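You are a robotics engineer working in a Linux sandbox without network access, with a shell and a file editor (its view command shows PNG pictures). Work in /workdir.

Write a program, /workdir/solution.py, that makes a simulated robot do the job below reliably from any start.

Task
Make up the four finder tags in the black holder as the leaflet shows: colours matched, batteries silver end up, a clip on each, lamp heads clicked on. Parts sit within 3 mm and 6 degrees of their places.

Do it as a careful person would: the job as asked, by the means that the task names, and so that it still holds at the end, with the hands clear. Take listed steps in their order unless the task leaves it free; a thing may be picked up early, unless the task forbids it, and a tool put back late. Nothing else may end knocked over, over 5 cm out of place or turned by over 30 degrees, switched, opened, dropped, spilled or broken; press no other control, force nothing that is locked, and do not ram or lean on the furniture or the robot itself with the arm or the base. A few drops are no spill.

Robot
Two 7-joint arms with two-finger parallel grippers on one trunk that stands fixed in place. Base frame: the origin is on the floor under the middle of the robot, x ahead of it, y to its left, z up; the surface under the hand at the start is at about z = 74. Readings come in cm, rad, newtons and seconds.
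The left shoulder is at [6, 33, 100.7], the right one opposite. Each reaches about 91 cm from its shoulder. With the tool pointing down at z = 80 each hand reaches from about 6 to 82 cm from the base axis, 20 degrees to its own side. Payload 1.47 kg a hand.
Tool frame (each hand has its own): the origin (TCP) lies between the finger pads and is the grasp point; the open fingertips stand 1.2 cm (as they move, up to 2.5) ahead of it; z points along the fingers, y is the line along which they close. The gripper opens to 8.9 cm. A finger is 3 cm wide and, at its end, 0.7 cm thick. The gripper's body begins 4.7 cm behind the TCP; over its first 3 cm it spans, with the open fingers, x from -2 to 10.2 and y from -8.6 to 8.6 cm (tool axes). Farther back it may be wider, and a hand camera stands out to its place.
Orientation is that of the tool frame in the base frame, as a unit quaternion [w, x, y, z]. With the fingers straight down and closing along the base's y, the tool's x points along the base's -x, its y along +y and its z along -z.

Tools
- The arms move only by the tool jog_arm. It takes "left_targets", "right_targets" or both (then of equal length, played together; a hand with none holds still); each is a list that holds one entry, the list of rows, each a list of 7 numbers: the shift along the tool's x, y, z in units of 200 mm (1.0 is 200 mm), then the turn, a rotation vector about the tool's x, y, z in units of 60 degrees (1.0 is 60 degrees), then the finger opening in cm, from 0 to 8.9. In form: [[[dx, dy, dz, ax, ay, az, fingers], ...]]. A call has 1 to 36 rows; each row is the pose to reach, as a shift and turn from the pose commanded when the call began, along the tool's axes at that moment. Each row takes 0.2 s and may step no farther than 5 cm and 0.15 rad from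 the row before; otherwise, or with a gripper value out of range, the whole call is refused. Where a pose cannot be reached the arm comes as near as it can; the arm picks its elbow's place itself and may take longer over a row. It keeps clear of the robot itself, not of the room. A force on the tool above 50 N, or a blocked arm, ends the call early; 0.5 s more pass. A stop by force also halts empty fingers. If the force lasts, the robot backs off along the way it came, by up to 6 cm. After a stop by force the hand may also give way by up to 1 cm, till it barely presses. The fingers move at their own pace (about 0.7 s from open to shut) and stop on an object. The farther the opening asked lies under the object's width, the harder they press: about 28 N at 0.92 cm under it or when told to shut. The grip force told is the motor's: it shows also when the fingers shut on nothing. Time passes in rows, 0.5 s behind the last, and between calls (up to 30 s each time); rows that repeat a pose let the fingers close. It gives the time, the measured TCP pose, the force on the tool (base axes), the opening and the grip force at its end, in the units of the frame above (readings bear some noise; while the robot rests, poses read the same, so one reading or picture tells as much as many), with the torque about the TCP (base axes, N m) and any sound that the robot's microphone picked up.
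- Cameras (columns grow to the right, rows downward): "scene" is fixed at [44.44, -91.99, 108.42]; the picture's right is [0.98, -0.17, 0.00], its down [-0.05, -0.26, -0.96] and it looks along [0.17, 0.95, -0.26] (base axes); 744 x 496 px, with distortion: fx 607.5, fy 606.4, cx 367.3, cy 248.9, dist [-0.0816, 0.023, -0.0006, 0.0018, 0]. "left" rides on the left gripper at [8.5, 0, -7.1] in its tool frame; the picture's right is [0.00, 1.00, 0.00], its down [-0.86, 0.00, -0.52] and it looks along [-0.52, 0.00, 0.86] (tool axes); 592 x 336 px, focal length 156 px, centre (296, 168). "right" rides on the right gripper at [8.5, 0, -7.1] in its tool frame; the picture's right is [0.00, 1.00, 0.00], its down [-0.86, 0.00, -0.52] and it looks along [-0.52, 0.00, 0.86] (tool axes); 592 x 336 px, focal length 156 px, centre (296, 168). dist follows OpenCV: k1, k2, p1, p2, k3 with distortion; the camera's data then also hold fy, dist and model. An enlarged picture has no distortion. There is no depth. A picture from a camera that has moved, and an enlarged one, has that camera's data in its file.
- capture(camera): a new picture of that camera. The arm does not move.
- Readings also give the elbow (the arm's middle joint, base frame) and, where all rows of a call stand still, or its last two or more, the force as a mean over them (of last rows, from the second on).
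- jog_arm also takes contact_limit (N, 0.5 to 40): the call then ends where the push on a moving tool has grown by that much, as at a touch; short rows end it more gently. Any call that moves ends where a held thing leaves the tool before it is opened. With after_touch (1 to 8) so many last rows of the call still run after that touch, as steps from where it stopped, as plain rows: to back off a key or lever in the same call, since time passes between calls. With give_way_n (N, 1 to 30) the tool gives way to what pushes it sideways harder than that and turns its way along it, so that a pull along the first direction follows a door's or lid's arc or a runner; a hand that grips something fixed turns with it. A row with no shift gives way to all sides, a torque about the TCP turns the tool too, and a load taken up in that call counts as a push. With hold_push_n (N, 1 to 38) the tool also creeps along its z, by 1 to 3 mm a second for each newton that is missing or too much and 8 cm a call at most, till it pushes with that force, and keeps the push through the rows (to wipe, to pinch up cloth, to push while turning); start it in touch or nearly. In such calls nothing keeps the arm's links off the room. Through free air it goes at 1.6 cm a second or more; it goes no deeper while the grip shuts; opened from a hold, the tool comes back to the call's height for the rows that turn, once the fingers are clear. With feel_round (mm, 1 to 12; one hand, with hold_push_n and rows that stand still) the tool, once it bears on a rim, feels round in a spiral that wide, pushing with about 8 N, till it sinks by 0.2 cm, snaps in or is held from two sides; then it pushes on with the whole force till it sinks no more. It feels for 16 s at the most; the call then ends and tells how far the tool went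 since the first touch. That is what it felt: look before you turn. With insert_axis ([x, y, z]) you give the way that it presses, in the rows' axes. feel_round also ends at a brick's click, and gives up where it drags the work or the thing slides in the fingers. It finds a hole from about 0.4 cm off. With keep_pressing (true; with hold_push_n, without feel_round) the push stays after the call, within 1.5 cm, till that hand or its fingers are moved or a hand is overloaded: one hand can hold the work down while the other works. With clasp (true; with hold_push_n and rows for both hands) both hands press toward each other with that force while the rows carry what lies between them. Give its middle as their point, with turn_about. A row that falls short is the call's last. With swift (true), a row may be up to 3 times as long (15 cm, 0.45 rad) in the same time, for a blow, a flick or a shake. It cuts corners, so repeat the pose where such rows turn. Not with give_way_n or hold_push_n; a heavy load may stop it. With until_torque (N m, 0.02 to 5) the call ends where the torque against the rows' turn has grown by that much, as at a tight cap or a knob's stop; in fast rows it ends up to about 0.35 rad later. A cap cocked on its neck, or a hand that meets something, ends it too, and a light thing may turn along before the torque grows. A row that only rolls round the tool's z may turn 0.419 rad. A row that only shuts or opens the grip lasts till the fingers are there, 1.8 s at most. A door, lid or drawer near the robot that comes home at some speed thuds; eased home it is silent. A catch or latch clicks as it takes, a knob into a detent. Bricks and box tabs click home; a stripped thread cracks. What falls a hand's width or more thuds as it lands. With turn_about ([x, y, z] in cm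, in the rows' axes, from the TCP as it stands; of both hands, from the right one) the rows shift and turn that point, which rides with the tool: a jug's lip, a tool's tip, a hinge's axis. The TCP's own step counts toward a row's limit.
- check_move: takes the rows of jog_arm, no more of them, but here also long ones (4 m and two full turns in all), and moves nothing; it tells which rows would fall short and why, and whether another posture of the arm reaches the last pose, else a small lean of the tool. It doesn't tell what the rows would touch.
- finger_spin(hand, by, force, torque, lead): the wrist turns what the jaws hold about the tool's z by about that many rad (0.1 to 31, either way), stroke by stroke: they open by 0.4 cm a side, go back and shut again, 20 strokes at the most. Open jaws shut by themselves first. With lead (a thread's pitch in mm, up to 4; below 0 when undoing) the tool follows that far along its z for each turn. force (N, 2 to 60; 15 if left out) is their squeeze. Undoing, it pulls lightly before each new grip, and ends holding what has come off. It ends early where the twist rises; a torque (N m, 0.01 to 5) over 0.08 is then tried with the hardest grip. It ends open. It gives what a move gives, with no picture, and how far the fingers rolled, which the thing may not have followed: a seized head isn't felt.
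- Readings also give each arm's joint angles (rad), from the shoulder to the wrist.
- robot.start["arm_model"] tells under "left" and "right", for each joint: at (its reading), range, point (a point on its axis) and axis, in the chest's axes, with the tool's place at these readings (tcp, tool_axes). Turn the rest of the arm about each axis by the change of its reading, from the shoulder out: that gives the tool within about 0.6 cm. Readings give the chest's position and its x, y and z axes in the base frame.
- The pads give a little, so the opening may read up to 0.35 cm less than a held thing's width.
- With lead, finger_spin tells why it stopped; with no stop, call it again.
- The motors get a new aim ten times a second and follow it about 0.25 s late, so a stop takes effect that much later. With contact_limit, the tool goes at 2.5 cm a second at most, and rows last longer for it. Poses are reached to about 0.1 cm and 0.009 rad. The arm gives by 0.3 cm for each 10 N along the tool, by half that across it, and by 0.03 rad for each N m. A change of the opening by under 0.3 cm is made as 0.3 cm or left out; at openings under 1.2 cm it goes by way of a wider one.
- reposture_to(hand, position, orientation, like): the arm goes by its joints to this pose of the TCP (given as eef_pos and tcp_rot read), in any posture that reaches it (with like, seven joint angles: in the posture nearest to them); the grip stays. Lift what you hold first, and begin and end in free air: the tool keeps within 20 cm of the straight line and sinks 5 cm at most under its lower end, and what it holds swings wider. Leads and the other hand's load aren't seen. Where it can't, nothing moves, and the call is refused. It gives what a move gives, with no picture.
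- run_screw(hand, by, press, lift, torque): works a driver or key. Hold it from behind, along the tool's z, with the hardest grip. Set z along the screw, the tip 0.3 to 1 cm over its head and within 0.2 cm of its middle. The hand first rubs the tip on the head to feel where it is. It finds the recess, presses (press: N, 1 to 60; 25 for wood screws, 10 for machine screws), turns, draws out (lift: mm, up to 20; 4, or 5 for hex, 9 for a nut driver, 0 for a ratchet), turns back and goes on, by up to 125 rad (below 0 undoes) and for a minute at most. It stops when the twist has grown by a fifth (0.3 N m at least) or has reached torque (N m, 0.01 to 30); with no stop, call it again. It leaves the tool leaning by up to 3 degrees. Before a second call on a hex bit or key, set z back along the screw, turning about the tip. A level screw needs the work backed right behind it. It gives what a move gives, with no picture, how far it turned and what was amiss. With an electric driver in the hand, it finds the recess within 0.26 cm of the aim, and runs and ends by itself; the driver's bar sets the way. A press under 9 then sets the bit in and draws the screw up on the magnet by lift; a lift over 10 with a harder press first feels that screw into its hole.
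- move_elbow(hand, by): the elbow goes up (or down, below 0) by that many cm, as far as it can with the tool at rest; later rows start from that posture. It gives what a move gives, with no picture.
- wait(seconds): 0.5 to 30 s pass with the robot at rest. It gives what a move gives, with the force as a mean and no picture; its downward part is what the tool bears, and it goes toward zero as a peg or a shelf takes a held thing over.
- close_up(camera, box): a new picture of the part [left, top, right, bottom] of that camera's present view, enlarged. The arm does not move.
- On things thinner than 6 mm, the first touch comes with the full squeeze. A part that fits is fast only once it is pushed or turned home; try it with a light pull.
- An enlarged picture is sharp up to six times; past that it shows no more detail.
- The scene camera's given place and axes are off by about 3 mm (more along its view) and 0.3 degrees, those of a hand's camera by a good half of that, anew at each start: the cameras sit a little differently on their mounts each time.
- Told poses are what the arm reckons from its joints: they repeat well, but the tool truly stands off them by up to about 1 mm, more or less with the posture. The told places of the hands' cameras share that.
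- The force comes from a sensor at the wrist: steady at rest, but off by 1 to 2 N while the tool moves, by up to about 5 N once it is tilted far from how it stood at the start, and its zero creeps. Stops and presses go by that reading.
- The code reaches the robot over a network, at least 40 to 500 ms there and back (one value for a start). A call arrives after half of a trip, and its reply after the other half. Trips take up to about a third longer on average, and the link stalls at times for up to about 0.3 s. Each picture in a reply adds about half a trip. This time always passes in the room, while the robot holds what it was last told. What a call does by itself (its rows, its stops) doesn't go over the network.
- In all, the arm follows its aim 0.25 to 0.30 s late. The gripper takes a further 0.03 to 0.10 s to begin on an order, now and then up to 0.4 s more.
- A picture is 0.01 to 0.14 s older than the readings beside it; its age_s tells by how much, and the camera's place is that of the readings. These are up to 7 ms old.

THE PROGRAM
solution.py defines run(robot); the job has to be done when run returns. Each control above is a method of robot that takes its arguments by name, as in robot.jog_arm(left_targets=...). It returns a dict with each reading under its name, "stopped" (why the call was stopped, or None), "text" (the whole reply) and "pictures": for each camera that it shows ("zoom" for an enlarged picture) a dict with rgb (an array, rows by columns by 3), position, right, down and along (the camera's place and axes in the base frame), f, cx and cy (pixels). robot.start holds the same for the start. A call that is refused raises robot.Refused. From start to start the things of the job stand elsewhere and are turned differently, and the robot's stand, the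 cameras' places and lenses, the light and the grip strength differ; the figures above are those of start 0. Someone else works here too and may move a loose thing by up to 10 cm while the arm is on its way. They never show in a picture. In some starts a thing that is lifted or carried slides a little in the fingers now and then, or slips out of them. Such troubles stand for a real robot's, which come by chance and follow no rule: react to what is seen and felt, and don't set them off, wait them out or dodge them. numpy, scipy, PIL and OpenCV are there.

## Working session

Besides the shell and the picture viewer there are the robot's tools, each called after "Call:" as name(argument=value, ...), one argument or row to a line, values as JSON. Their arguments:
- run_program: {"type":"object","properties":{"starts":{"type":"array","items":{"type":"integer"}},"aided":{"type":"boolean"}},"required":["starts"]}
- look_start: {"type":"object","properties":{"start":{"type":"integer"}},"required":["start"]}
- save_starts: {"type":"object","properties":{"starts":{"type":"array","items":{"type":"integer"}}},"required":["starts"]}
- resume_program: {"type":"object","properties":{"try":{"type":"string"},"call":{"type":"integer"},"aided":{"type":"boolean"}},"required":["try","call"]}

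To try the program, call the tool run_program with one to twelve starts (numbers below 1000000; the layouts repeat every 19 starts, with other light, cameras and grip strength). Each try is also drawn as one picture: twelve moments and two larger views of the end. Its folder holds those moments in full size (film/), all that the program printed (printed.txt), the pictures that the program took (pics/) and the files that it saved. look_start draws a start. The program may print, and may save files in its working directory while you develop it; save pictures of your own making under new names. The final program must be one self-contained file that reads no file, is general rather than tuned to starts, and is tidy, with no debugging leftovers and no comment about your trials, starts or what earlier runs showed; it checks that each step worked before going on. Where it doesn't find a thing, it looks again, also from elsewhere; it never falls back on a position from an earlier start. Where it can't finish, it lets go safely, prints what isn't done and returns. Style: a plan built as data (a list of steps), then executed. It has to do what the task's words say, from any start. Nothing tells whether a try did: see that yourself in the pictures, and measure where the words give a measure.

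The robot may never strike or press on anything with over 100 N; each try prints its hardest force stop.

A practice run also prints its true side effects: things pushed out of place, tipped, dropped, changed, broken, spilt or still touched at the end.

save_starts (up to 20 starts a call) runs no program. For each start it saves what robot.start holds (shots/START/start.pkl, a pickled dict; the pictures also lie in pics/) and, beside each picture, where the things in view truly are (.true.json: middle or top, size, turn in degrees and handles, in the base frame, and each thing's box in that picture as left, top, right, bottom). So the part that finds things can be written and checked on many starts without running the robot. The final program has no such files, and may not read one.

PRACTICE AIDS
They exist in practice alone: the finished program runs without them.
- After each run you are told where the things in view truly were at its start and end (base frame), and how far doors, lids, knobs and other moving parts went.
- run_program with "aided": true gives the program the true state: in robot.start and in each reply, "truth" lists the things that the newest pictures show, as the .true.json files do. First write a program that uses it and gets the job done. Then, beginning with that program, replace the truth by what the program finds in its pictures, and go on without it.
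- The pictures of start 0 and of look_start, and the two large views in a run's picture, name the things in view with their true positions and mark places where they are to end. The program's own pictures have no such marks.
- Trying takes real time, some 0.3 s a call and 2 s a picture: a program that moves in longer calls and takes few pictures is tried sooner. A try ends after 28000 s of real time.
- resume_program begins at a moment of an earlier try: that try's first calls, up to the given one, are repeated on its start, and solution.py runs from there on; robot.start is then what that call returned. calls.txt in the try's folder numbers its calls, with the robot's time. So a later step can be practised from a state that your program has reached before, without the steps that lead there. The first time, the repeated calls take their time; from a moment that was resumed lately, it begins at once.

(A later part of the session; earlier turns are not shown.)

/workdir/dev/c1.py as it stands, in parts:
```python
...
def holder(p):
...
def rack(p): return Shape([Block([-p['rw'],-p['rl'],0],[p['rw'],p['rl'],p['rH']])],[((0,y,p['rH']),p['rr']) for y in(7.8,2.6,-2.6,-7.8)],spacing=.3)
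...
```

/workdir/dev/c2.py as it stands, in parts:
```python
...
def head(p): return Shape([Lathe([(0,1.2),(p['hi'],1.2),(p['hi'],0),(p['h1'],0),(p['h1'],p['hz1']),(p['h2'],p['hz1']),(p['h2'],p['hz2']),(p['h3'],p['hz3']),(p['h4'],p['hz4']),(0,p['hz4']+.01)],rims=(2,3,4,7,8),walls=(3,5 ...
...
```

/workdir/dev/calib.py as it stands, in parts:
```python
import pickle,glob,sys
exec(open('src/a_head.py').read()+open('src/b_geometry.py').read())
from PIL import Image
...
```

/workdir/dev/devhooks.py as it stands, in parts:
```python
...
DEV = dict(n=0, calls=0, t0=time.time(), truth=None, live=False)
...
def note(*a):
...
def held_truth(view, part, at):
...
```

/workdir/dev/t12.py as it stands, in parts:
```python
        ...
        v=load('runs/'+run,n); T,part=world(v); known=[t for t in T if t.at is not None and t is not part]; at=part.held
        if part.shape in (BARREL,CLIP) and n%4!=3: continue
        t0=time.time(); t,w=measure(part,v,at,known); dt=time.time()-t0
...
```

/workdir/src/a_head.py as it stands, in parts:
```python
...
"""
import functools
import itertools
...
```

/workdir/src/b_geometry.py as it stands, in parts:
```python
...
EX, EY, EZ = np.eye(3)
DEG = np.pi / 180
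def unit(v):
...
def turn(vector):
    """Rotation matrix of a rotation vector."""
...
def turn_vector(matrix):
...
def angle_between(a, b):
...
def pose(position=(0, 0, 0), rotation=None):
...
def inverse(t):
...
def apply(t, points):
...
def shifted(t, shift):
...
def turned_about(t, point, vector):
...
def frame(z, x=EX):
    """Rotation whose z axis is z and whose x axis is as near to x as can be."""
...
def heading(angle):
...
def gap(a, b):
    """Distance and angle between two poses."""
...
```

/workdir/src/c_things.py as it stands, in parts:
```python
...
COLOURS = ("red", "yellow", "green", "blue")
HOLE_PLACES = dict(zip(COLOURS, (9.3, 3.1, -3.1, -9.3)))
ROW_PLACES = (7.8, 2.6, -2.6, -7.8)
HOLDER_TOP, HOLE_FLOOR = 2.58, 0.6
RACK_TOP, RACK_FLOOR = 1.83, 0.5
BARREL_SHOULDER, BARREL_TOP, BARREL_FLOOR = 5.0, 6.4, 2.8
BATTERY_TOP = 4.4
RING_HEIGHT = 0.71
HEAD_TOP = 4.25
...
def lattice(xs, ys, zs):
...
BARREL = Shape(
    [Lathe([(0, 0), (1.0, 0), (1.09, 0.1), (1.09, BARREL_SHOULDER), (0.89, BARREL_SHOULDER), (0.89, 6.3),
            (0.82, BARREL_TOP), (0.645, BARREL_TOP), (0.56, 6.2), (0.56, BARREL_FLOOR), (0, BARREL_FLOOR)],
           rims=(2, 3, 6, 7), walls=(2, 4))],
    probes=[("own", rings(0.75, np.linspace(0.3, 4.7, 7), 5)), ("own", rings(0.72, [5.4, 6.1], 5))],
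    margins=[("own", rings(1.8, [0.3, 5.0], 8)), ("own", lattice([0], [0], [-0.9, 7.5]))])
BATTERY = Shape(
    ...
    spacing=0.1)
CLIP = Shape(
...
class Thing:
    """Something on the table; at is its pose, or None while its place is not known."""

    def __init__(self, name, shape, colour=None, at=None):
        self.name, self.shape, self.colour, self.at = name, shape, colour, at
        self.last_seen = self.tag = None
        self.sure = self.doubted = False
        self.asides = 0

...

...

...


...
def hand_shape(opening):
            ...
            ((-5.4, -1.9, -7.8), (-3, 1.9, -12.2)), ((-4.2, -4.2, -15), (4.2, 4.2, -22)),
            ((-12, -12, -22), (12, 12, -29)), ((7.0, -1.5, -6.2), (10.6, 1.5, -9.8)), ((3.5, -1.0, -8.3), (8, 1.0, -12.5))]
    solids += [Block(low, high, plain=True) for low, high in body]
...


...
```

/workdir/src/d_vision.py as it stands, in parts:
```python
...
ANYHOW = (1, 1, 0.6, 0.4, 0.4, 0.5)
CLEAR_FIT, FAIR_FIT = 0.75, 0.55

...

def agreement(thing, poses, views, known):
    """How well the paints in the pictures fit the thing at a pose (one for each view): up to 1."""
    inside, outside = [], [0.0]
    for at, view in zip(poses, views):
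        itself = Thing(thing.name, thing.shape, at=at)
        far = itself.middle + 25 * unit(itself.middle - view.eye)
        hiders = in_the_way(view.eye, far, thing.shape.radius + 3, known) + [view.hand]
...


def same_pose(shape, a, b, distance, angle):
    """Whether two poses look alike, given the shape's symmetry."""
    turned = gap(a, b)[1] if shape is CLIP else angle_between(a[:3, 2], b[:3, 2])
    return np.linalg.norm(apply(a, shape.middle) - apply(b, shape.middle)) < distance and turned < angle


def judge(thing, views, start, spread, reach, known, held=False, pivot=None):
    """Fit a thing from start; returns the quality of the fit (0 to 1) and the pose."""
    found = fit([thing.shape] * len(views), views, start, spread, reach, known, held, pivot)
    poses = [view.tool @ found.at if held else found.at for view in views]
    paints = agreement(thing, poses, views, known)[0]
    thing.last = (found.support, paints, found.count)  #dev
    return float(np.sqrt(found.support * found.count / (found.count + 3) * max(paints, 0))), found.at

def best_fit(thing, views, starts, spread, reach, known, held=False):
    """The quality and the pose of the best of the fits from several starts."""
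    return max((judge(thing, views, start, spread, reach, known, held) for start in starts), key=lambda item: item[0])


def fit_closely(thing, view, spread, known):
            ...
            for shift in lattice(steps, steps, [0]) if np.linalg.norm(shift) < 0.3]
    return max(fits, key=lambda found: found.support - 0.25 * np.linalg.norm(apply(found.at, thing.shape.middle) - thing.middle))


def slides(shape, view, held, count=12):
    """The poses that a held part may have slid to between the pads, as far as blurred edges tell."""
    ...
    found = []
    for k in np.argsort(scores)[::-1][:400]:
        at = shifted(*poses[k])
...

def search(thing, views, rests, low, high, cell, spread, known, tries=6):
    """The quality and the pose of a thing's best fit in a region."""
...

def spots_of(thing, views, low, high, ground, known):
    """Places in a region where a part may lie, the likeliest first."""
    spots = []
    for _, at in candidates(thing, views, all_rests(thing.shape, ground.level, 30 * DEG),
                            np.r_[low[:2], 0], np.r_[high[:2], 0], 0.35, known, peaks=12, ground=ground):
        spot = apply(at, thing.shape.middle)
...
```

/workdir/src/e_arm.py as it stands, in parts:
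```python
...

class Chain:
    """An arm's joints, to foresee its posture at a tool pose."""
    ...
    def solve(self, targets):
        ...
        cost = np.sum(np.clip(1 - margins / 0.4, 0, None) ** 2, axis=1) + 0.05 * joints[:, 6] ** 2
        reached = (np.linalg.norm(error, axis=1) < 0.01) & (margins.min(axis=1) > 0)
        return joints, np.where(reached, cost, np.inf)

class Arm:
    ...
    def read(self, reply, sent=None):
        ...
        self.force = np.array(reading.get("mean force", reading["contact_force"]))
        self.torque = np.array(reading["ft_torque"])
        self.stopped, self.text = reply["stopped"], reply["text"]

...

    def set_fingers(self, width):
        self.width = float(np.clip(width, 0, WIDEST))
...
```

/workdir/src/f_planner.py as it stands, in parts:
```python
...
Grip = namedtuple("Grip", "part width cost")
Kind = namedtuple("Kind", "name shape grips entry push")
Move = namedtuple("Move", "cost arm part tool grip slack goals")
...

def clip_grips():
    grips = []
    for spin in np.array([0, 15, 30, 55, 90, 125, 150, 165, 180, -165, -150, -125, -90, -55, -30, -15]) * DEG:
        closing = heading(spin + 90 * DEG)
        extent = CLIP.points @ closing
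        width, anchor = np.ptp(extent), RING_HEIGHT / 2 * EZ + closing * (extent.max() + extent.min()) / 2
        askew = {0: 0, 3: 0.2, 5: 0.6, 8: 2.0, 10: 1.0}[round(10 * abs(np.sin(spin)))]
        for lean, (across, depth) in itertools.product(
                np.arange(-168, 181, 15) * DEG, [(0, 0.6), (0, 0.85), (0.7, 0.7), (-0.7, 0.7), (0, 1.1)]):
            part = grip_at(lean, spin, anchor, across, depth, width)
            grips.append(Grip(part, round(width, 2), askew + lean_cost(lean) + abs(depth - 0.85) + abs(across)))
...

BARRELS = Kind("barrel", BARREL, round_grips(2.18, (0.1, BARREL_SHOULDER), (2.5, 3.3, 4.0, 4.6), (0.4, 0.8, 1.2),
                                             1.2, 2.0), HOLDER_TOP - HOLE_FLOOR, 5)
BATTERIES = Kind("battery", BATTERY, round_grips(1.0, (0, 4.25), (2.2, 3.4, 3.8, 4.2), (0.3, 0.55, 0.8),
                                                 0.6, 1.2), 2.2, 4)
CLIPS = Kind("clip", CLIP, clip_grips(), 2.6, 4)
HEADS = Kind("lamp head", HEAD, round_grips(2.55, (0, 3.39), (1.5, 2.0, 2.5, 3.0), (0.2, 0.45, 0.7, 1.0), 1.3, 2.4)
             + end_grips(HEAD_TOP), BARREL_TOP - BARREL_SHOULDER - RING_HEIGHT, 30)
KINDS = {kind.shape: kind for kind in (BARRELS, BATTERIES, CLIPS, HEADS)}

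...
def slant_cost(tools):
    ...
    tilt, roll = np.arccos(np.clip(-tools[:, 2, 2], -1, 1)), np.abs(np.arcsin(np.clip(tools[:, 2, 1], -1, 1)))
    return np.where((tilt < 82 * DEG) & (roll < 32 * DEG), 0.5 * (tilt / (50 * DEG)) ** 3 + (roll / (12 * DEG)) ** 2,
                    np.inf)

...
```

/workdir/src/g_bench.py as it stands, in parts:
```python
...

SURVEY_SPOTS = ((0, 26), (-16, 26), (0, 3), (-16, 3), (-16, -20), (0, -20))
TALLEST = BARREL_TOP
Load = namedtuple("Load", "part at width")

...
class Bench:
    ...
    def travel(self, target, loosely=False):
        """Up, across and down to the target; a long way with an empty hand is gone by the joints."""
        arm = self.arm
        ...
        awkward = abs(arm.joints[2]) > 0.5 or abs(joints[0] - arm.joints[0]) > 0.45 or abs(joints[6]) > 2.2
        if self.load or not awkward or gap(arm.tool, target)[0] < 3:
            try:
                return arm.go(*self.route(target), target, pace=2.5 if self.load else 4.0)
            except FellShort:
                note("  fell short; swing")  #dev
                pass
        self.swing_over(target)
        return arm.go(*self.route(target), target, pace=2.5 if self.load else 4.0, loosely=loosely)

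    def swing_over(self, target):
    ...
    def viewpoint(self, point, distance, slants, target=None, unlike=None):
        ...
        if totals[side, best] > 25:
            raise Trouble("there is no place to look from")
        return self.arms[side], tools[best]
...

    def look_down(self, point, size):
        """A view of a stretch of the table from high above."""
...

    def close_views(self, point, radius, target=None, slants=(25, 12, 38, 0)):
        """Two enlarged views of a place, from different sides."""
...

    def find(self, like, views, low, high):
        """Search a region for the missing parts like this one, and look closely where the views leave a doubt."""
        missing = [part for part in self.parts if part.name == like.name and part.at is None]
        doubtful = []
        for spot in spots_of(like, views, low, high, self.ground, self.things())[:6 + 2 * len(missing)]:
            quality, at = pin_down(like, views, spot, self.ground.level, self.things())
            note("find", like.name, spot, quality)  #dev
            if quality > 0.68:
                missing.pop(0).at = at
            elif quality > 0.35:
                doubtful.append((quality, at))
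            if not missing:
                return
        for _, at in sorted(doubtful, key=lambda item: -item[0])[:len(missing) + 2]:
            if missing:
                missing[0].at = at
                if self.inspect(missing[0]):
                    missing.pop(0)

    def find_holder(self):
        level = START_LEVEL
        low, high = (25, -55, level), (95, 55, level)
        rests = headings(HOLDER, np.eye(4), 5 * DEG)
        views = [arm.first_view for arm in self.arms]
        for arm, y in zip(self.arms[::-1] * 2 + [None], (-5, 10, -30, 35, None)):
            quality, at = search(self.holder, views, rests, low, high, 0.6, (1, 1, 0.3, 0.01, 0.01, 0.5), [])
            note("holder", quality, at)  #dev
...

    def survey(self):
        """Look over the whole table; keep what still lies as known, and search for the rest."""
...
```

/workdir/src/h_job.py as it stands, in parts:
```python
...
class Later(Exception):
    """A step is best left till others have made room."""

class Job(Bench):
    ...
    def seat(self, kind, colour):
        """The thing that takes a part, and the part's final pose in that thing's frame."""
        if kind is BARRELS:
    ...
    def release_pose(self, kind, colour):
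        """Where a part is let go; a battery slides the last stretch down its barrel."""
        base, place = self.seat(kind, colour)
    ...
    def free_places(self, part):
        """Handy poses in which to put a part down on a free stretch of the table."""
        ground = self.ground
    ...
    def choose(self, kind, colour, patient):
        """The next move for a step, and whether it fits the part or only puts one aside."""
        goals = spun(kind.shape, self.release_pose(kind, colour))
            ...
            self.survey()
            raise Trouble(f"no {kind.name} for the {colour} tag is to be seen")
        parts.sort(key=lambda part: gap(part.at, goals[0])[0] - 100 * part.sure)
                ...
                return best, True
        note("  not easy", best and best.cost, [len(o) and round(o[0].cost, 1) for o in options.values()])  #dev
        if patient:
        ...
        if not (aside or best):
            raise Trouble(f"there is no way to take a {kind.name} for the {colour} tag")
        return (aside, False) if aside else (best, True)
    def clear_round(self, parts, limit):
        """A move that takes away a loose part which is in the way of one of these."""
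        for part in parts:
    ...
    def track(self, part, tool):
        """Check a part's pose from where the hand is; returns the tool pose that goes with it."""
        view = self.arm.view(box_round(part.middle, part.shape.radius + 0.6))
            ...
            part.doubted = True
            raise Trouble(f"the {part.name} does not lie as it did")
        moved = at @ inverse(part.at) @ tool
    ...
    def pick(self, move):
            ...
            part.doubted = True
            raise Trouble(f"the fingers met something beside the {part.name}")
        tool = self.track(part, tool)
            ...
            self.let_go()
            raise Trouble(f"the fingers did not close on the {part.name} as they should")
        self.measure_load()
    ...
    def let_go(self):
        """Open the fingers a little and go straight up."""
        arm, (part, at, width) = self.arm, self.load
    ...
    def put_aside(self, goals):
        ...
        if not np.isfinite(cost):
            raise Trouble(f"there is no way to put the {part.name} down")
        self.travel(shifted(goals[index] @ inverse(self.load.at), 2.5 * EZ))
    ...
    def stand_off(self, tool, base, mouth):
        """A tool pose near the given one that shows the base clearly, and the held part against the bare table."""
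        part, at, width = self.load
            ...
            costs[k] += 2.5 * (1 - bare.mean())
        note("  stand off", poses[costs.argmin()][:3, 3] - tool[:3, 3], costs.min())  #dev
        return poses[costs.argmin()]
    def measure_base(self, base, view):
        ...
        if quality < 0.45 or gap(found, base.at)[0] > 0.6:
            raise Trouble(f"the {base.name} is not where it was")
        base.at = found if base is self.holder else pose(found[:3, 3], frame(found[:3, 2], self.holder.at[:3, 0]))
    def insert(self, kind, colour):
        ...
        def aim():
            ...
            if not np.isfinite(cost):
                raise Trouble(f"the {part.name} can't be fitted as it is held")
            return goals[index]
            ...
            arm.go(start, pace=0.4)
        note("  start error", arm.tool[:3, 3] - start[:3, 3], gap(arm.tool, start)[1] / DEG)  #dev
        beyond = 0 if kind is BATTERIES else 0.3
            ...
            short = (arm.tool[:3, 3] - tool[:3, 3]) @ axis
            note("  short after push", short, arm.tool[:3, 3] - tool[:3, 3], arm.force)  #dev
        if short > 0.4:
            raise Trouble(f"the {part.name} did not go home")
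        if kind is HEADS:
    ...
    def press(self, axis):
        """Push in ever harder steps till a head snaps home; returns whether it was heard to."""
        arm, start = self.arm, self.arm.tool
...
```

```bash
cd /workdir; sed -i 's/def slides(shape, view, held, count=12)/def slides(shape, view, held, count=36)/; s/np.argsort(scores)\[::-1\]\[:400\]/np.argsort(scores)[::-1][:1000]/' src/d_vision.py; sed -i 's/if part.shape in (BARREL,CLIP) and n%4!=3: continue/if part.shape is not HEAD: continue/' dev/t12.py
export OMP_NUM_THREADS=1; python dev/t12.py 011_start3 > tmp/a.txt & python dev/t12.py 011_start8 > tmp/b.txt; wait; cat tmp/a.txt tmp/b.txt | cut -c6-
```

```text
3 212  lamp head t 0.64 w 0.64 d 0.12  1.6 | [0.06  1] t 0.64 0.01  0 w 0.65 1.52 19 | [0.37  4] t 0.58 0.33  2 w 0.64 0.12  2 |
3 222  lamp head t 0.75 w 0.75 d 0.00  0.0 | [0.56  6] t 0.31 0.43  8 w 0.75 0.00  0 | [0.43 19] t 0.31 0.32 18 w 0.75 0.00  0 |
3 230  lamp head t 0.76 w 0.77 d 0.00  0.0 | [0.47  4] t 0.53 0.38  2 w 0.77 0.01  0 | [0.55  1] t 0.21 0.54  2 w 0.77 0.01  0 |
3 240  lamp head t 0.63 w 0.63 d 0.01  0.0 | [0.42  7] t 0.26 0.47  5 w 0.63 0.02  0 | [0.08  4] t 0.64 0.08  2 w 0.63 0.01  0 |
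3 248  lamp head t 0.76 w 0.76 d 0.00  0.0 | [0.25  1] t 0.76 0.00  0 w 0.76 0.00  0 | [0.61  5] t 0.37 0.49  7 w 0.76 0.01  0 |
3 263  lamp head t 0.75 w 0.76 d 0.00  0.0 | [0.55 10] t 0.24 0.43 13 w 0.76 0.00  0 | [0.80  2] t 0.27 0.74  2 w 0.76 0.00  0 |
1230430603027
8 134  lamp head t 0.66 w 0.67 d 0.02  0.1 | [0.07  1] t 0.67 0.01  0 w 0.67 0.01  0 | [0.35  4] t 0.61 0.23  2 w 0.67 0.02  0 |
8 145  lamp head t 0.78 w 0.78 d 0.00  0.0 | [0.56  6] t 0.31 0.48  9 w 0.78 0.00  0 | [0.41 19] t 0.31 0.35 18 w 0.78 0.01  0 |
8 160  lamp head t 0.70 w 0.71 d 0.01  0.0 | [0.45  4] t 0.53 0.52  3 w 0.71 0.00  0 | [0.55  1] t 0.34 0.52  1 w 0.71 0.00  0 |
8 175  lamp head t 0.64 w 0.64 d 0.01  0.0 | [0.40  7] t 0.33 0.40  6 w 0.64 0.00  0 | [0.10  4] t 0.64 0.01  0 w 0.66 0.88 23 |
6141891479492
```

```bash
cd /workdir; cp -r src tmp/src_ctx2; python - <<'E'
def sub(p,*pairs):
    s=open(p).read()
    for a,b in pairs:
        assert s.count(a)==1,(p,a,s.count(a))
        s=s.replace(a,b)
    open(p,'w').write(s)
sub('src/c_things.py',
 ('''        self.sure = self.doubted = False
''','''        self.sure = self.doubted = self.clicked = False
'''),
 ('''    """Something on the table; at is its pose, or None while its place is not known."""''',
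  '''    """Something on the table; at is its pose, or None while its place is not known.

    tag is the colour of the tag that a part is fitted to; sure says that it was looked at closely there.
    """'''),
 ('((-12, -12, -22), (12, 12, -29))','((-6, -12, -22), (12, 12, -29))'))
sub('src/d_vision.py',
 ('''def same_pose(shape, a, b, distance, angle):
    """Whether two poses look alike, given the shape's symmetry."""
    turned = gap(a, b)[1] if shape is CLIP else angle_between(a[:3, 2], b[:3, 2])
    return np.linalg.norm(apply(a, shape.middle) - apply(b, shape.middle)) < distance and turned < angle
''','''def shape_gap(shape, a, b):
    """Distance and angle between two poses of a shape, given its symmetry."""
    turned = gap(a, b)[1] if shape is CLIP else angle_between(a[:3, 2], b[:3, 2])
    return np.linalg.norm(apply(a, shape.middle) - apply(b, shape.middle)), turned


def same_pose(shape, a, b, distance, angle):
    return bool(np.all(np.less(shape_gap(shape, a, b), (distance, angle))))
'''),
 ('''def best_fit(thing, views, starts, spread, reach, known, held=False):
    """The quality and the pose of the best of the fits from several starts."""
    return max((judge(thing, views, start, spread, reach, known, held) for start in starts), key=lambda item: item[0])
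''','''def best_fit(thing, views, starts, spread, reach, known):
    """The quality and the pose of the best of the fits from several starts."""
    return max((judge(thing, views, start, spread, reach, known) for start in starts), key=lambda item: item[0])
'''),
 ('''    return max(fits, key=lambda found: found.support - 0.25 * np.linalg.norm(apply(found.at, thing.shape.middle) - thing.middle))
''','''    return max(fits, key=lambda found: found.support - 0.25 * shape_gap(thing.shape, found.at, thing.at)[0])
'''),
 ('''def judge(thing, views, start, spread, reach, known, held=False, pivot=None):
    """Fit a thing from start; returns the quality of the fit (0 to 1) and the pose."""
    found = fit([thing.shape] * len(views), views, start, spread, reach, known, held, pivot)
    poses = [view.tool @ found.at if held else found.at for view in views]
    paints = agreement(thing, poses, views, known)[0]
''','''def judge(thing, views, start, spread, reach, known):
    """Fit a thing from start; returns the quality of the fit (0 to 1) and the pose."""
    found = fit([thing.shape] * len(views), views, start, spread, reach, known)
    paints = agreement(thing, found.at, views, known)[0]
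'''),
 ('''def agreement(thing, poses, views, known):
    """How well the paints in the pictures fit the thing at a pose (one for each view): up to 1."""
    inside, outside = [], [0.0]
    for at, view in zip(poses, views):
        itself = Thing(thing.name, thing.shape, at=at)
''','''def agreement(thing, at, views, known):
    """How well the paints in the pictures fit the thing at a pose (up to 1), and at how many points."""
    inside, outside = [], [0.0]
    itself = Thing(thing.name, thing.shape, at=at)
    for view in views:
'''),
 ('''def spots_of(thing, views, low, high, ground, known):
    """Places in a region where a part may lie, the likeliest first."""
    spots = []
    for _, at in candidates(thing, views, all_rests(thing.shape, ground.level, 30 * DEG),
''','''def spots_of(thing, views, low, high, level, ground, known):
    """Places in a region where a part may lie on a level, the likeliest first."""
    spots = []
    for _, at in candidates(thing, views, all_rests(thing.shape, level, 30 * DEG),
'''),
 ('''def search(thing, views, rests,''','''def fit_held(shape, view, held, known, thorough):
    """Fit a part in the fingers; if thorough, also where it may have slid to."""
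    def merit(found):
        return found.support - np.dot(shape_gap(shape, found.at, held), (0.05, 0.1))

    best = fit([shape], [view], held, IN_FINGERS, 0.2, known, held=True)
    if thorough or best.support < 0.5:
        slid = max((fit([shape], [view], start, SLID, 0.2, known, held=True) for start in slides(shape, view, held)),
                   key=merit)
        best = slid if merit(slid) > best.support + 0.04 else best
    return best


def search(thing, views, rests,'''),
 ('''CLEAR_FIT, FAIR_FIT''','''IN_FINGERS = (0.12, 0.05, 0.12, 0.03, 0.05, 0.04)
SLID = (0.4, 0.05, 0.4, 0.06, 0.2, 0.06)
CLEAR_FIT, FAIR_FIT'''))
sub('src/e_arm.py',
 ('''        reached = (np.linalg.norm(error, axis=1) < 0.01) & (margins.min(axis=1) > 0)
        return joints, np.where(reached, cost, np.inf)''','''        reached = (np.linalg.norm(error, axis=1) < 0.01) & (margins.min(axis=1) > -0.12)
        return joints, np.where(reached, cost + 6 * (margins.min(axis=1) < 0), np.inf)'''),
 ('''        self.torque = np.array(reading["ft_torque"])
''',''),
 ('''    def set_fingers(self''','''    def align(self, target, axis):
        """Go to a pose, and creep till the tool is within a hair of it across an axis."""
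        self.go(target, pace=0.4)
        for _ in range(4):
            error = np.cross(np.cross(axis, (target - self.tool)[:3, 3]), axis)
            if np.linalg.norm(error) < 0.03:
                return
            self.nudge(error)

    def set_fingers(self'''))
sub('src/f_planner.py',
 ('Kind = namedtuple("Kind", "name shape grips entry push")','Kind = namedtuple("Kind", "name shape grips mouth overhang play touch")'),
 ('''def clip_grips():
    grips = []
    for spin in np.array([0, 15, 30, 55, 90, 125, 150, 165, 180, -165, -150, -125, -90, -55, -30, -15]) * DEG:
        closing = heading(spin + 90 * DEG)
''','''def clip_grips():
    """The ring has twelve flats: it sits firmly on these, and may roll off a corner."""
    grips = []
    spins = {0: 1.2, 15: 0, 30: 1.4, 45: 0.5, 90: 1.2}
    for (angle, askew), (side, half) in itertools.product(spins.items(), lattice((-1, 1), (0, 180), [0])[:, :2]):
        if side < 0 and angle % 90 == 0:
            continue
        spin = (side * angle + half) * DEG
        closing = heading(spin + 90 * DEG)
'''),
 ('''        askew = {0: 0, 3: 0.2, 5: 0.6, 8: 2.0, 10: 1.0}[round(10 * abs(np.sin(spin)))]
''',''),
 ('''BARRELS = Kind("barrel", BARREL, round_grips(2.18, (0.1, BARREL_SHOULDER), (2.5, 3.3, 4.0, 4.6), (0.4, 0.8, 1.2),
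                                             1.2, 2.0), HOLDER_TOP - HOLE_FLOOR, 5)
BATTERIES = Kind("battery", BATTERY, round_grips(1.0, (0, 4.25), (2.2, 3.4, 3.8, 4.2), (0.3, 0.55, 0.8),
                                                 0.6, 1.2), 2.2, 4)
CLIPS = Kind("clip", CLIP, clip_grips(), 2.6, 4)
HEADS = Kind("lamp head", HEAD, round_grips(2.55, (0, 3.39), (1.5, 2.0, 2.5, 3.0), (0.2, 0.45, 0.7, 1.0), 1.3, 2.4)
             + end_grips(HEAD_TOP), BARREL_TOP - BARREL_SHOULDER - RING_HEIGHT, 30)
''','''# A part meets the rim of its seat when it is mouth short of where it is let go, and is clear of the
# seat overhang higher up.  It goes in if it is off by no more than play, and is lowered with touch N.
BARRELS = Kind("barrel", BARREL, round_grips(2.18, (0.1, BARREL_SHOULDER), (2.5, 3.3, 4.0, 4.6), (0.4, 0.8, 1.2), 1.2, 2.0),
               mouth=HOLDER_TOP - HOLE_FLOOR, overhang=0, play=0.15, touch=8)
BATTERIES = Kind("battery", BATTERY, round_grips(1.0, (0, 4.25), (2.2, 3.4, 3.8, 4.2), (0.3, 0.55, 0.8), 0.6, 1.2),
                 mouth=1.8, overhang=0, play=0.11, touch=4)
CLIPS = Kind("clip", CLIP, clip_grips(), mouth=BARREL_TOP - BARREL_SHOULDER, overhang=1.2, play=0.07, touch=2.5)
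HEADS = Kind("lamp head", HEAD,
             round_grips(2.55, (0, 3.39), (1.5, 2.0, 2.5, 3.0), (0.2, 0.45, 0.7, 1.0), 1.3, 2.4) + end_grips(HEAD_TOP),
             mouth=BARREL_TOP - BARREL_SHOULDER - RING_HEIGHT, overhang=0.8, play=0.1, touch=4)
'''),
 ('''    return np.where((tilt < 82 * DEG) & (roll < 32 * DEG), 0.5 * (tilt / (50 * DEG)) ** 3 + (roll / (12 * DEG)) ** 2,
                    np.inf)''','''    cost = 0.5 * (tilt / (50 * DEG)) ** 3 + (roll / (12 * DEG)) ** 2 + 3 * (tilt > 82 * DEG)
    return np.where((tilt < 97 * DEG) & (roll < 35 * DEG), cost, np.inf)'''))
sub('src/g_bench.py',
 ('''SURVEY_SPOTS = ((0, 26), (-16, 26), (0, 3), (-16, 3), (-16, -20), (0, -20))
''','''SURVEY_SPOTS = ((0, 26), (-16, 26), (0, 3), (-16, 3), (-16, -20), (0, -20))
SURVEY_SHIFTS = ((0, 0, 0), (-3, -14, 0), (-3, 14, 0), (5, 0, 0))
'''),
 ('''        if self.load or not awkward or gap(arm.tool, target)[0] < 3:
            try:
                return arm.go(*self.route(target), target, pace=2.5 if self.load else 4.0)
            except FellShort:
                note("  fell short; swing")  #dev
                pass
        self.swing_over(target)
        return arm.go(*self.route(target), target, pace=2.5 if self.load else 4.0, loosely=loosely)
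''','''        wrist_over = -target[2, 2] < np.cos(72 * DEG) and abs(joints[4] - arm.joints[4]) > 0.8
        pace = 2.5 if self.load else 4.0
        if not wrist_over and (self.load or not awkward or gap(arm.tool, target)[0] < 3):
            with contextlib.suppress(FellShort):
                arm.go(*self.route(target), target, pace=pace)
                return
            note("  fell short; swing")  #dev
        self.swing_over(target)
        arm.go(*self.route(target), target, pace=pace, loosely=loosely)
'''),
 ('''        """Up, across and down to the target; a long way with an empty hand is gone by the joints."""''',
  '''        """Up, across and down to the target.

        A long way with an empty hand is gone by the joints, and so is one to a level tool, to keep the wrist high.
        """'''))
s=open('src/g_bench.py').read()
a=s.index('    def look_down('); b=s.index('    def close_views(')
s=s[:a]+'''    def look_down(self, spots, size):
        """Views from high above of the stretches of table round some spots, as far as they can be reached."""
        for spot in spots:
            with contextlib.suppress(OutOfReach):
                self.look_from(*self.viewpoint(spot, 30, (0, 12, 24)))
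                yield self.arm.view(spot + lattice([-size[0], size[0]], [-size[1], size[1]], [0]))

'''+s[b:]
s=s.replace('raise Trouble("there is no place to look from")','raise OutOfReach("there is no place to look from")')
a=s.index('    def find(self, like'); b=s.index('    def find_holder(')
s=s[:a]+'''    def find(self, like, views, low, high):
        """Search a region for the missing parts like this one, and look closely where the views leave a doubt."""
        missing = [part for part in self.parts if part.name == like.name and part.at is None]
        ground, top = self.ground, self.holder.points
        spots = spots_of(like, views, low, high, ground.level, ground, self.things())[:6 + 2 * len(missing)]
        spots += spots_of(like, views, top.min(axis=0), top.max(axis=0), top[:, 2].max(), ground, self.things())[:3]
        doubtful = []
        for spot in spots:
            quality, at = pin_down(like, views, spot, ground.level, self.things())
            note("find", like.name, spot, quality)  #dev
            if quality > 0.68:
                missing.pop(0).at = at
            elif quality > 0.35:
                doubtful.append((quality, at))
            if not missing:
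                return
        for _, at in sorted(doubtful, key=lambda item: -item[0])[:len(missing) + 2]:
            if missing and all(np.linalg.norm(apply(at, like.shape.middle) - part.middle) > 0.8
                               for part in self.parts if part.at is not None):
                missing[0].at = at
                if self.inspect(missing[0]):
                    missing.pop(0)
                else:
                    missing[0].last_seen = None

'''+s[b:]
a=s.index('    def survey(self)')
s=s[:a]+'''    def survey(self, shift=(0, 0, 0)):
        """Look over the whole table; the first time, also chart it."""
        spots = apply(self.holder.at, [(x, y, 0) for x, y in SURVEY_SPOTS]) + shift
        low, high = spots.min(axis=0) - (14, 14, 0), spots.max(axis=0) + (16, 22, 0)
        views, wide = [], []
        for view in self.look_down(spots, (14, 25)):
            views.append(view)
            if not self.ground.charted and view.eye[0] > spots[:, 0].mean():
                wide.append(self.arm.view())
        if self.ground.charted:
            self.take_stock(views, low, high)
            return
        self.holder.at = judge(self.holder, views, self.holder.at, (1, 1, 0.5, 0.001, 0.001, 0.5), 0.4, [])[1]
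        self.ground = Ground(self.holder)
        self.find_boards(views, low, high)
        self.ground.chart(views + wide, self.things())
        self.take_stock(views, low, high)
        self.ground.chart(views + wide, self.things())

    def take_stock(self, views, low, high):
        """Keep what still lies as known in these views, and search a region for the rest."""
        self.find_boards(views, low, high)
        for part in self.gone(views):
            self.lose(part)
        self.find_racked_batteries(views)
        for part in {part.name: part for part in self.parts if part.at is None}.values():
            self.find(part, views, low, high)

    def find_boards(self, views, low, high):
        """The battery rack and the peg board, unless they are seen to stand where they did."""
        spread, level = (1, 1, 0.05, 0.002, 0.002, 0.5), self.ground.level
        for board in self.fixtures[1:]:
            known = self.things(board)
            if board.at is None or judge(board, views, board.at, spread, 0.2, known)[0] < FAIR_FIT:
                quality, at = search(board, views, headings(board.shape, np.eye(4), 5 * DEG)[:36],
                                     np.r_[low[:2], level], np.r_[high[:2], level], 0.5, spread, known, tries=3)
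                note(board.name, quality, at)  #dev
                board.at = at if quality > (FAIR_FIT if board.at is None else CLEAR_FIT) else board.at

    def find_racked_batteries(self, views):
        batteries = [part for part in self.parts if part.shape is BATTERY]
        for y in ROW_PLACES if self.rack.at is not None else ():
            place = self.rack.at @ pose((0, y, RACK_FLOOR))
            missing = [part for part in batteries if part.at is None]
            if missing and all(part.at is None or shape_gap(BATTERY, part.at, place)[0] > 1 for part in batteries):
                flipped = place @ pose(BATTERY_TOP * EZ, turn(EX * np.pi))
                quality, at = best_fit(missing[0], views, (place, flipped), (0.1, 0.1, 0.05, 0.04, 0.04, 1), 0.15,
                                       self.things())
                note("racked", quality, at)  #dev
                missing[0].at = at if quality > 0.4 else None

    def gone(self, views):
        """The loose parts in whose places the views show something else."""
        gone = []
        for part in self.parts:
            if part.at is not None and not part.tag:
                near = [view for view in views if view.scale(part.middle) > 6]
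                paints, count = agreement(part, part.at, near, self.things(part))
                if count > 12 and paints < 0.3: note("  weak", part.name, paints, count)  #dev
                if count > 12 and paints < (0.1 if part.colour else -0.25):
                    gone.append(part)
        return gone

    def review(self):
        """Check in a wide view that the loose parts round the hand still lie where they did."""
        gone = self.gone([self.arm.view()])
        for part in gone:
            self.lose(part)
        if gone:
            raise Trouble(f"the {gone[0].name} has been moved")

    def find_lost(self):
        """Look for the parts that have gone, first round where they were and then everywhere."""
        for part in self.parts:
            if part.at is None and part.last_seen is not None:
                spot, part.last_seen = np.r_[part.last_seen[:2], self.ground.level], None
                views = list(self.look_down(spot + lattice([-3], [-7, 7], [0]), (15, 22)))
                self.take_stock(views, spot - (15, 20, 0), spot + (15, 20, 0))
                if part.at is None:
                    self.survey()
'''
open('src/g_bench.py','w').write(s)
sub('src/a_head.py',('import functools','import contextlib\nimport functools'))
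sub('src/e_arm.py',('''class Chain:''','''class OutOfReach(Trouble):
    """No arm gets to a place."""


class Chain:'''))
E
cat > src/h_hands.py <<'E'


# ---------------------------------------------------------------- taking and fitting parts

HOVER, SQUEEZE = 4.5, 0.95
SEATED = (0.15, 0.15, 0.06, 0.03, 0.03, 0.15)
PECKS = ((0, 0), (0, 0), (1, 0), (-1, 0), (0, 1), (0, -1), (2, 0), (-2, 0),
         (1, 1), (-1, -1), (1, -1), (-1, 1), (3, 0), (-3, 0))


class Hands(Bench):
    """What the hands do with a part."""

    def fitted(self, kind, colour):
        return next((part for part in self.parts if part.shape is kind.shape and part.tag == colour), None)

    def seat(self, kind, colour):
        """The thing that takes a part, and the part's final pose in that thing's frame."""
        if kind is BARRELS:
            return self.holder, pose((0, HOLE_PLACES[colour], HOLE_FLOOR))
        barrel = self.fitted(BARRELS, colour)
        if kind is CLIPS:
            return barrel, pose(BARREL_SHOULDER * EZ, turn(EZ * np.pi))
        return barrel, pose((BARREL_FLOOR if kind is BATTERIES else BARREL_SHOULDER + RING_HEIGHT) * EZ)

    def release_pose(self, kind, colour):
        """Where a part is let go; a battery slides the last stretch down its barrel."""
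        base, place = self.seat(kind, colour)
        return base.at @ (pose((BARREL_TOP - kind.mouth) * EZ) if kind is BATTERIES else place)

    def terrain_round(self, part, at, *without):
        """The terrain for a hand on a part at a pose; it stays outside what a clip or head slips over."""
        inner = [other for other in self.parts if other.tag and other.at is not None and other.shape is not CLIP
                 and part.shape in (CLIP, HEAD) and np.linalg.norm((other.at - at)[:2, 3]) < 0.8]
        return self.terrain(part, *inner, *without)

    def options(self, part, *without):
        arms = {arm: 0.5 * (arm is not self.arm) for arm in self.arms}
        return pick_options(part, self.terrain_round(part, part.at, *without), arms)

    # ---- taking

    def track(self, part, tool):
        """Check a part's pose from where the hand is; returns the tool pose that goes with it."""
        view = self.arm.view(box_round(part.middle, part.shape.radius + 0.6))
        quality, at = judge(part, [view], part.at, (0.3, 0.3, 0.06, 0.025, 0.025, 0.2), 0.2, self.things(part))
        note("track", part.name, quality, np.array(part.last), apply(at, part.shape.middle) - part.middle, gap(at, part.at)[1] / DEG)  #dev
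        if quality < 0.4 or not same_pose(part.shape, at, part.at, 0.6, 12 * DEG):
            part.doubted = True
            raise Trouble(f"the {part.name} does not lie as it did")
        moved = at @ inverse(part.at) @ tool
        part.at = at
        return shifted(moved, max(tool[2, 3] - 0.03 - moved[2, 3], 0) * EZ)

    def pick(self, move):
        arm, part, width = move.arm, move.part, move.grip.width
        self.use(arm)
        arm.width = width + move.slack
        self.travel(shifted(move.tool, HOVER * EZ))
        self.review()
        tool = self.track(part, move.tool)
        arm.go(shifted(tool, (HOVER - 0.5) * EZ))
        arm.follow(arm.line([shifted(tool, 0.6 * EZ)], 0.5) + arm.line_from(shifted(tool, 0.6 * EZ), [tool], 0.2),
                   contact_limit=6)
        if gap(arm.tool, tool)[0] > 0.3:
            part.doubted = True
            raise Trouble(f"the fingers met something beside the {part.name}")
        tool = self.track(part, tool)
        aside = (tool[:3, 3] - arm.tool[:3, 3]) @ tool[:3, 1]
        if abs(aside) > 0.06:
            arm.go(shifted(arm.tool, aside * tool[:3, 1]), pace=0.3)
        arm.set_fingers(width - SQUEEZE)
        held = inverse(arm.tool) @ part.at
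        held = shifted(held, (apply(move.grip.part, part.shape.middle) - apply(held, part.shape.middle))[1] * EY)
        self.load, part.at, part.sure = Load(part, held, width), None, False
        if not width - 0.6 < arm.opening < width + 0.3:
            part.doubted = True
            self.let_go()
            raise Trouble(f"the fingers did not close on the {part.name} as they should")
        self.measure_load()

    def holds(self):
        return self.arm.opening > self.load.width - 0.6

    def load_box(self):
        part, at, _ = self.load
        return box_round(apply(self.arm.tool @ at, part.shape.middle), part.shape.radius + 0.5)

    def measure_load(self, view=None, thorough=False):
        """Find how the held part sits in the fingers now; returns whether it was seen well."""
        part, at, width = self.load
        if not self.holds():
            raise Trouble(f"the {part.name} has slipped out of the fingers")
        view = view or self.arm.view(self.load_box())
        found = fit_held(part.shape, view, at, self.things(), thorough)
        note("load", part.name, found.support, found.count, apply(found.at, part.shape.middle) - apply(at, part.shape.middle), turn_vector(found.at[:3, :3] @ at[:3, :3].T) / DEG, held_truth(view, part, found.at))  #dev
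        if found.support > 0.45:
            self.load = Load(part, found.at, width)
        return found.support > 0.45

    def let_go(self):
        """Open the fingers a little and go straight up."""
        arm, (part, at, width) = self.arm, self.load
        part.at, self.load = arm.tool @ at, None
        arm.set_fingers(max(width, arm.opening) + 0.8)
        arm.go(shifted(arm.tool, 1.5 * EZ), shifted(arm.tool, 5.5 * EZ), pace=1.2, loosely=True)

    # ---- putting aside

    def free_places(self, part):
        """Handy poses in which to put a part down on a free stretch of the table."""
        ground = self.ground
        free = ground.bare & (ground.raster(self.things(part)) == 0)
        room = cv2.distanceTransform(free.astype(np.uint8), cv2.DIST_L2, 5)[::10, ::10] * CELL
        spots = ground.corner + np.dstack([*np.meshgrid(*map(np.arange, room.shape[::-1])), 0 * room])
        scores = np.minimum(room, 6) - 0.04 * np.linalg.norm(spots - apply(self.holder.at, (-18, 0, 0)), axis=2)
        rests = [at for rest in RESTS[part.shape][:2] for at in headings(part.shape, rest, 30 * DEG)
                 if at[0, 2] >= 0.45 * np.hypot(*at[:2, 2]) - 1e-6
                 and (part.shape is not CLIP or abs(at[2, 2]) < 0.99 or at[0, 0] < 0.1)]
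        places = []
        for _ in range(3):
            spot = spots[np.unravel_index(scores.argmax(), scores.shape)]
            scores[np.linalg.norm(spots - spot, axis=2) < 9] = -9
            places += [spun(part.shape, shifted(at, spot + 0.05 * EZ), 30) for at in rests]
        return np.concatenate(places)

    def put_aside(self, goals):
        """Put the held part down at one of the goals, or let it go just over one if the fingers are in the way."""
        arm, part, terrain = self.arm, self.load.part, self.terrain()
        for raised in (0, 0.3, 0.8, 1.6):
            cost, index = best_setting(arm, self.load.at, self.load.width, goals + pose(raised * EZ) - np.eye(4), terrain)
            if np.isfinite(cost):
                break
        else:
            raise Trouble(f"there is no way to put the {part.name} down")
        self.travel(shifted(goals[index] @ inverse(self.load.at), (2.5 + raised) * EZ))
        self.measure_load(thorough=True)
        tool = goals[index] @ inverse(self.load.at)
        lowest = apply(tool, hand_points(round(arm.opening, 1)))[:, 2].min()
        tool = shifted(tool, max(self.ground.level + 0.2 - lowest, 0) * EZ)
        arm.go(shifted(tool, 1.2 * EZ), pace=1.0)
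        arm.follow(arm.line([tool], 0.15), contact_limit=4)
        part.asides += 1
        part.doubted = True
        self.let_go()

    # ---- fitting

    def stand_off(self, tool, base, mouth):
        """A tool pose near the given one that shows the base clearly, and the held part against the bare table."""
        part, at, width = self.load
        back = unit(np.cross(tool[:3, 1], EZ))
        poses = np.array([shifted(tool, up * EZ + away * back + side * tool[:3, 1])
                          for up, away, side in itertools.product((0, 3), (5, 0, -3, -6, -9), (0, -5, 5))])
        poses[:, 2, 3] += np.maximum(self.terrain().lift(poses, self.carried()), 0)
        costs = self.arm.chain.solve(poses)[1] + 0.1 * np.linalg.norm(poses[:, :3, 3] - tool[:3, 3], axis=1)
        for k, at_tool in enumerate(poses):
            eye, load = (at_tool @ self.arm.mount)[:3, 3], Thing("load", part.shape, at=at_tool @ at)
            hand = Thing("hand", hand_shape(round(width, 1)), at=at_tool)
            edges = apply(base.at, base.shape.edges(apply(inverse(base.at), eye))[0])
            edges = edges[np.linalg.norm(edges - mouth, axis=1) < 4.5]
            costs[k] += 6 * (1 - unhidden(eye, edges, [hand, load] + in_the_way(eye, mouth, 3, self.things(base))).mean())
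            rays = load.points[::17] - eye
            behind = eye + rays * ((self.ground.level - eye[2]) / np.minimum(rays[:, 2:], -0.1))
            bare = self.ground.bare[self.ground.cells(behind)] & unhidden(eye, behind, [self.holder])
            costs[k] += 2.5 * (1 - bare.mean())
        note("  stand off", poses[costs.argmin()][:3, 3] - tool[:3, 3], costs.min())  #dev
        return poses[costs.argmin()]

    def measure_base(self, base, view, least):
        """Find where the holder or a barrel stands, as this camera sees it from here; returns whether it does."""
        part, at, _ = self.load
        others = self.things(base) + [Thing("load", part.shape, at=view.tool @ at)]
        found = fit_closely(base, view, SEATED[:3] + (0.002, 0.002, 0.003) if base is self.holder else SEATED, others)
        note("base", base.name, found.support, found.count, apply(found.at, base.shape.middle) - base.middle, found.at[:2, 2] / DEG)  #dev
        if found.support < least or found.count < 25:
            return False
        base.at = found.at if base is self.holder else self.upright(found.at)
        return True

    def upright(self, at):
        """A barrel's pose, turned about its axis so that it faces as the holder does."""
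        return pose(at[:3, 3], frame(at[:3, 2], self.holder.at[:3, 0]))

    def best_spin(self, kind, colour):
        """How a held part is best turned about its axis when it is fitted."""
        part, at, width = self.load
        goal = self.release_pose(kind, colour)
        goals = spun(kind.shape, goal)
        cost, index = best_setting(self.arm, at, width, goals, self.terrain_round(part, goal))
        note("  setting", cost, index)  #dev
        if not np.isfinite(cost):
            raise Trouble(f"the {part.name} can't be fitted as it is held")
        return inverse(goal) @ goals[index]

    def insert(self, kind, colour):
        """Bring the held part over its seat, feel it in and let go."""
        arm, part, base = self.arm, self.load.part, self.seat(kind, colour)[0]
        goal = self.release_pose(kind, colour) @ self.best_spin(kind, colour)
        mouth, clear = apply(goal, kind.mouth * EZ), kind.mouth + kind.overhang + 1
        self.travel(self.stand_off(shifted(goal @ inverse(self.load.at), clear * EZ), base, mouth))
        if not self.measure_load(thorough=True):
            raise Trouble(f"it is not clear how the {part.name} is held")
        if not self.measure_base(base, arm.view(box_round(mouth - 1.5 * EZ, 4.5 if kind is BARRELS else 3.2)), 0.45):
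            base.sure = False
            raise Trouble(f"the {base.name} is not where it was")
        spin = self.best_spin(kind, colour)
        goal = self.release_pose(kind, colour) @ spin
        tool = goal @ inverse(self.load.at)
        self.travel(shifted(tool, clear * goal[:3, 2]))
        if arm.follow(arm.line([shifted(tool, (kind.mouth + 0.45) * goal[:3, 2])], 0.25), contact_limit=5):
            raise Trouble(f"the {part.name} met something over its seat")
        if not any(self.peck(kind, colour, spin, offset) for offset in PECKS):
            raise Trouble(f"the {part.name} did not go home")
        part.tag = colour
        self.let_go()

    def peck(self, kind, colour, spin, offset):
        """Aim anew from just over the seat, and try it lightly; returns whether the part went home.

        offset is a trial shift along and across the line of sight, in units of the part's play.
        """
        arm, part = self.arm, self.load.part
        mouth = apply(self.release_pose(kind, colour), kind.mouth * EZ)
        view = arm.view(np.vstack([self.load_box(), box_round(mouth - EZ, 2.5)]))
        if not self.measure_load(view):
            raise Trouble(f"it is not clear how the {part.name} is held")
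        self.measure_base(self.seat(kind, colour)[0], view, 0.6)
        goal = self.release_pose(kind, colour) @ spin
        axes = frame(goal[:3, 2], mouth - view.eye)
        axis, tool = axes[:, 2], shifted(goal @ inverse(self.load.at), kind.play * axes[:, :2] @ offset)

        def short():
            return (arm.tool - tool)[:3, 3] @ axis

        arm.align(shifted(tool, (kind.mouth + 0.35) * axis), axis)
        note("  start error", offset, (arm.tool - tool)[:3, 3] @ axes, gap(arm.tool, tool)[1] / DEG)  #dev
        beyond = 0 if kind is BATTERIES else 0.35
        arm.nudge(-(short() + beyond) * axis, 0.1, contact_limit=kind.touch)
        note("  short", (arm.tool - tool)[:3, 3] @ axes)  #dev
        if 0.3 < short() < kind.mouth - 0.45:
            arm.nudge(-(short() + beyond) * axis, 0.1, contact_limit=10)
            note("  short after push", (arm.tool - tool)[:3, 3] @ axes)  #dev
        if not self.holds():
            raise Trouble(f"the {part.name} has slipped out of the fingers")
        if kind is HEADS and short() < 0.55:
            part.clicked = self.press(axis)
            note("  short after press", short(), part.clicked)  #dev
        if part.clicked or short() < (0.3 if kind is HEADS else 0.45):
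            return True
        arm.nudge((kind.mouth + 0.4 - short()) * axis, 0.2)
        return False

    def press(self, axis):
        """Push in ever harder steps till a head snaps home; returns whether it was heard to."""
        arm, start = self.arm, self.arm.tool
        arm.follow(arm.line([shifted(start, -1.2 * axis)], 0.2), contact_limit=9)
        for _ in range(8):
            if "snap" in arm.text or arm.force @ axis > 28 or gap(arm.tool, start)[0] > 0.8:
                break
            arm.follow([shifted(arm.tool, -0.2 * axis)] * 2)
        return "snap" in arm.text

    # ---- mending

    def press_down(self, head):
        """Press a head home from above, with the shut fingertips."""
        arm, top = self.arm, apply(head.at, HEAD_TOP * EZ)
        tools = np.array([pose(top + (tip_reach(0) + 0.8) * EZ, frame(-EZ, heading(angle)))
                          for angle in np.arange(0, 360, 30) * DEG])
        costs = arm.chain.solve(tools)[1] + self.terrain().cost(tools, hand_points(0))
        if not np.isfinite(costs.min()):
            raise OutOfReach(f"the {head.name} can't be pressed from above")
        arm.width = 0
        self.travel(tools[costs.argmin()])
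        arm.nudge(-1.6 * EZ, 0.15, contact_limit=3)
        head.clicked = self.press(EZ) or arm.force[2] > 25
        arm.go(shifted(arm.tool, 4 * EZ), pace=1.0, loosely=True)

    def twist(self, clip):
        """By how much a clip at this pose is turned from having its tail over the colour patch."""
        tail = -clip[:3, 0] @ self.holder.at[:3, :3]
        return np.arctan2(tail[1], tail[0])

    def straighten(self, clip):
        """Turn a fitted clip round its barrel's neck."""
        moves = [move for move in self.options(clip) if move.grip.part[2, 2] < -0.6]
        if not moves:
            raise OutOfReach("a clip can't be straightened")
        self.pick(moves[0])
        arm = self.arm
        held = arm.tool @ self.load.at
        arm.follow(arm.line([turned_about(arm.aim, held[:3, 3], -self.twist(held) * EZ)], 0.3), contact_limit=15)
        self.let_go()
E
git -C /workdir status >/dev/null 2>&1; rm src/h_job.py
cat > src/i_job.py <<'E'


# ---------------------------------------------------------------- the job

EASY, HARD = 5.0, 9.0
MOST_TWIST = 3.5 * DEG
ROUNDS = 16
Step = namedtuple("Step", "action kind colour patient", defaults=(None, None, True))


class Later(Exception):
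    """A step is best left till others have made room."""


class Hopeless(Exception):
    """Trying a step again will not help."""


class Job(Hands):
    """The steps of the job.  An action does the next thing that its step needs, and tells whether it is done."""

    # ---- choosing what to take, and how

    def loose(self, kind, colour):
        """The parts that would do for a tag; the table is searched till there is one."""
        for shift in SURVEY_SHIFTS + (None,):
            parts = [part for part in self.parts if part.shape is kind.shape and part.at is not None
                     and not part.tag and part.colour in (None, colour)]
            if parts:
                return parts
            if shift:
                self.survey(shift)
        raise Hopeless(f"no {kind.name} for the {colour} tag is to be seen")

    def choose(self, kind, colour, patient):
        """The next move for a step, and whether it fits the part or only puts one aside."""
        goal = self.release_pose(kind, colour)
        parts = sorted(self.loose(kind, colour), key=lambda part: gap(part.at, goal)[0] - 100 * part.sure)
        goals, best, options = spun(kind.shape, goal), None, {}
        for part in parts:
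            options[part] = self.options(part)
            best = best_move(options[part], goals, self.terrain_round(part, goal), best.cost if best else np.inf) or best
            if best and best.cost < EASY:
                return best, True
        note("  not easy", best and best.cost, [len(o) and round(float(o[0].cost), 1) for o in options.values()])  #dev
        if patient:
            raise Later()
        limit, aside = best.cost - 4 if best else np.inf, None
        for part in parts:
            move = best_move(options[part], self.free_places(part), self.terrain(part), limit)
            if move and part.asides < 3 and (not best or self.cost_after(move, goal) < best.cost - 2):
                limit, aside = move.cost, move
        if not (aside or best) or (aside or best).cost > HARD:
            aside = self.clear_round(parts, options) or aside
        if not (aside or best):
            for part in parts:
                part.doubted = True
            raise Trouble(f"there is no way to take a {kind.name} for the {colour} tag")
        return (aside, False) if aside else (best, True)

    def cost_after(self, move, goal):
        """What it will cost to bring a part to its goal once a move has put it aside."""
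        part = move.part
        index = best_setting(move.arm, move.grip.part, move.grip.width, move.goals, self.terrain(part))[1]
        laid = Thing(part.name, part.shape, part.colour, move.goals[index])
        then = best_move(self.options(laid, part), spun(part.shape, goal), self.terrain_round(part, goal))
        return then.cost if then else np.inf

    def clear_round(self, parts, options):
        """A move that takes away a loose part which is in the way of one of these."""
        for part in parts:
            limit = options[part][0].cost if options[part] else np.inf
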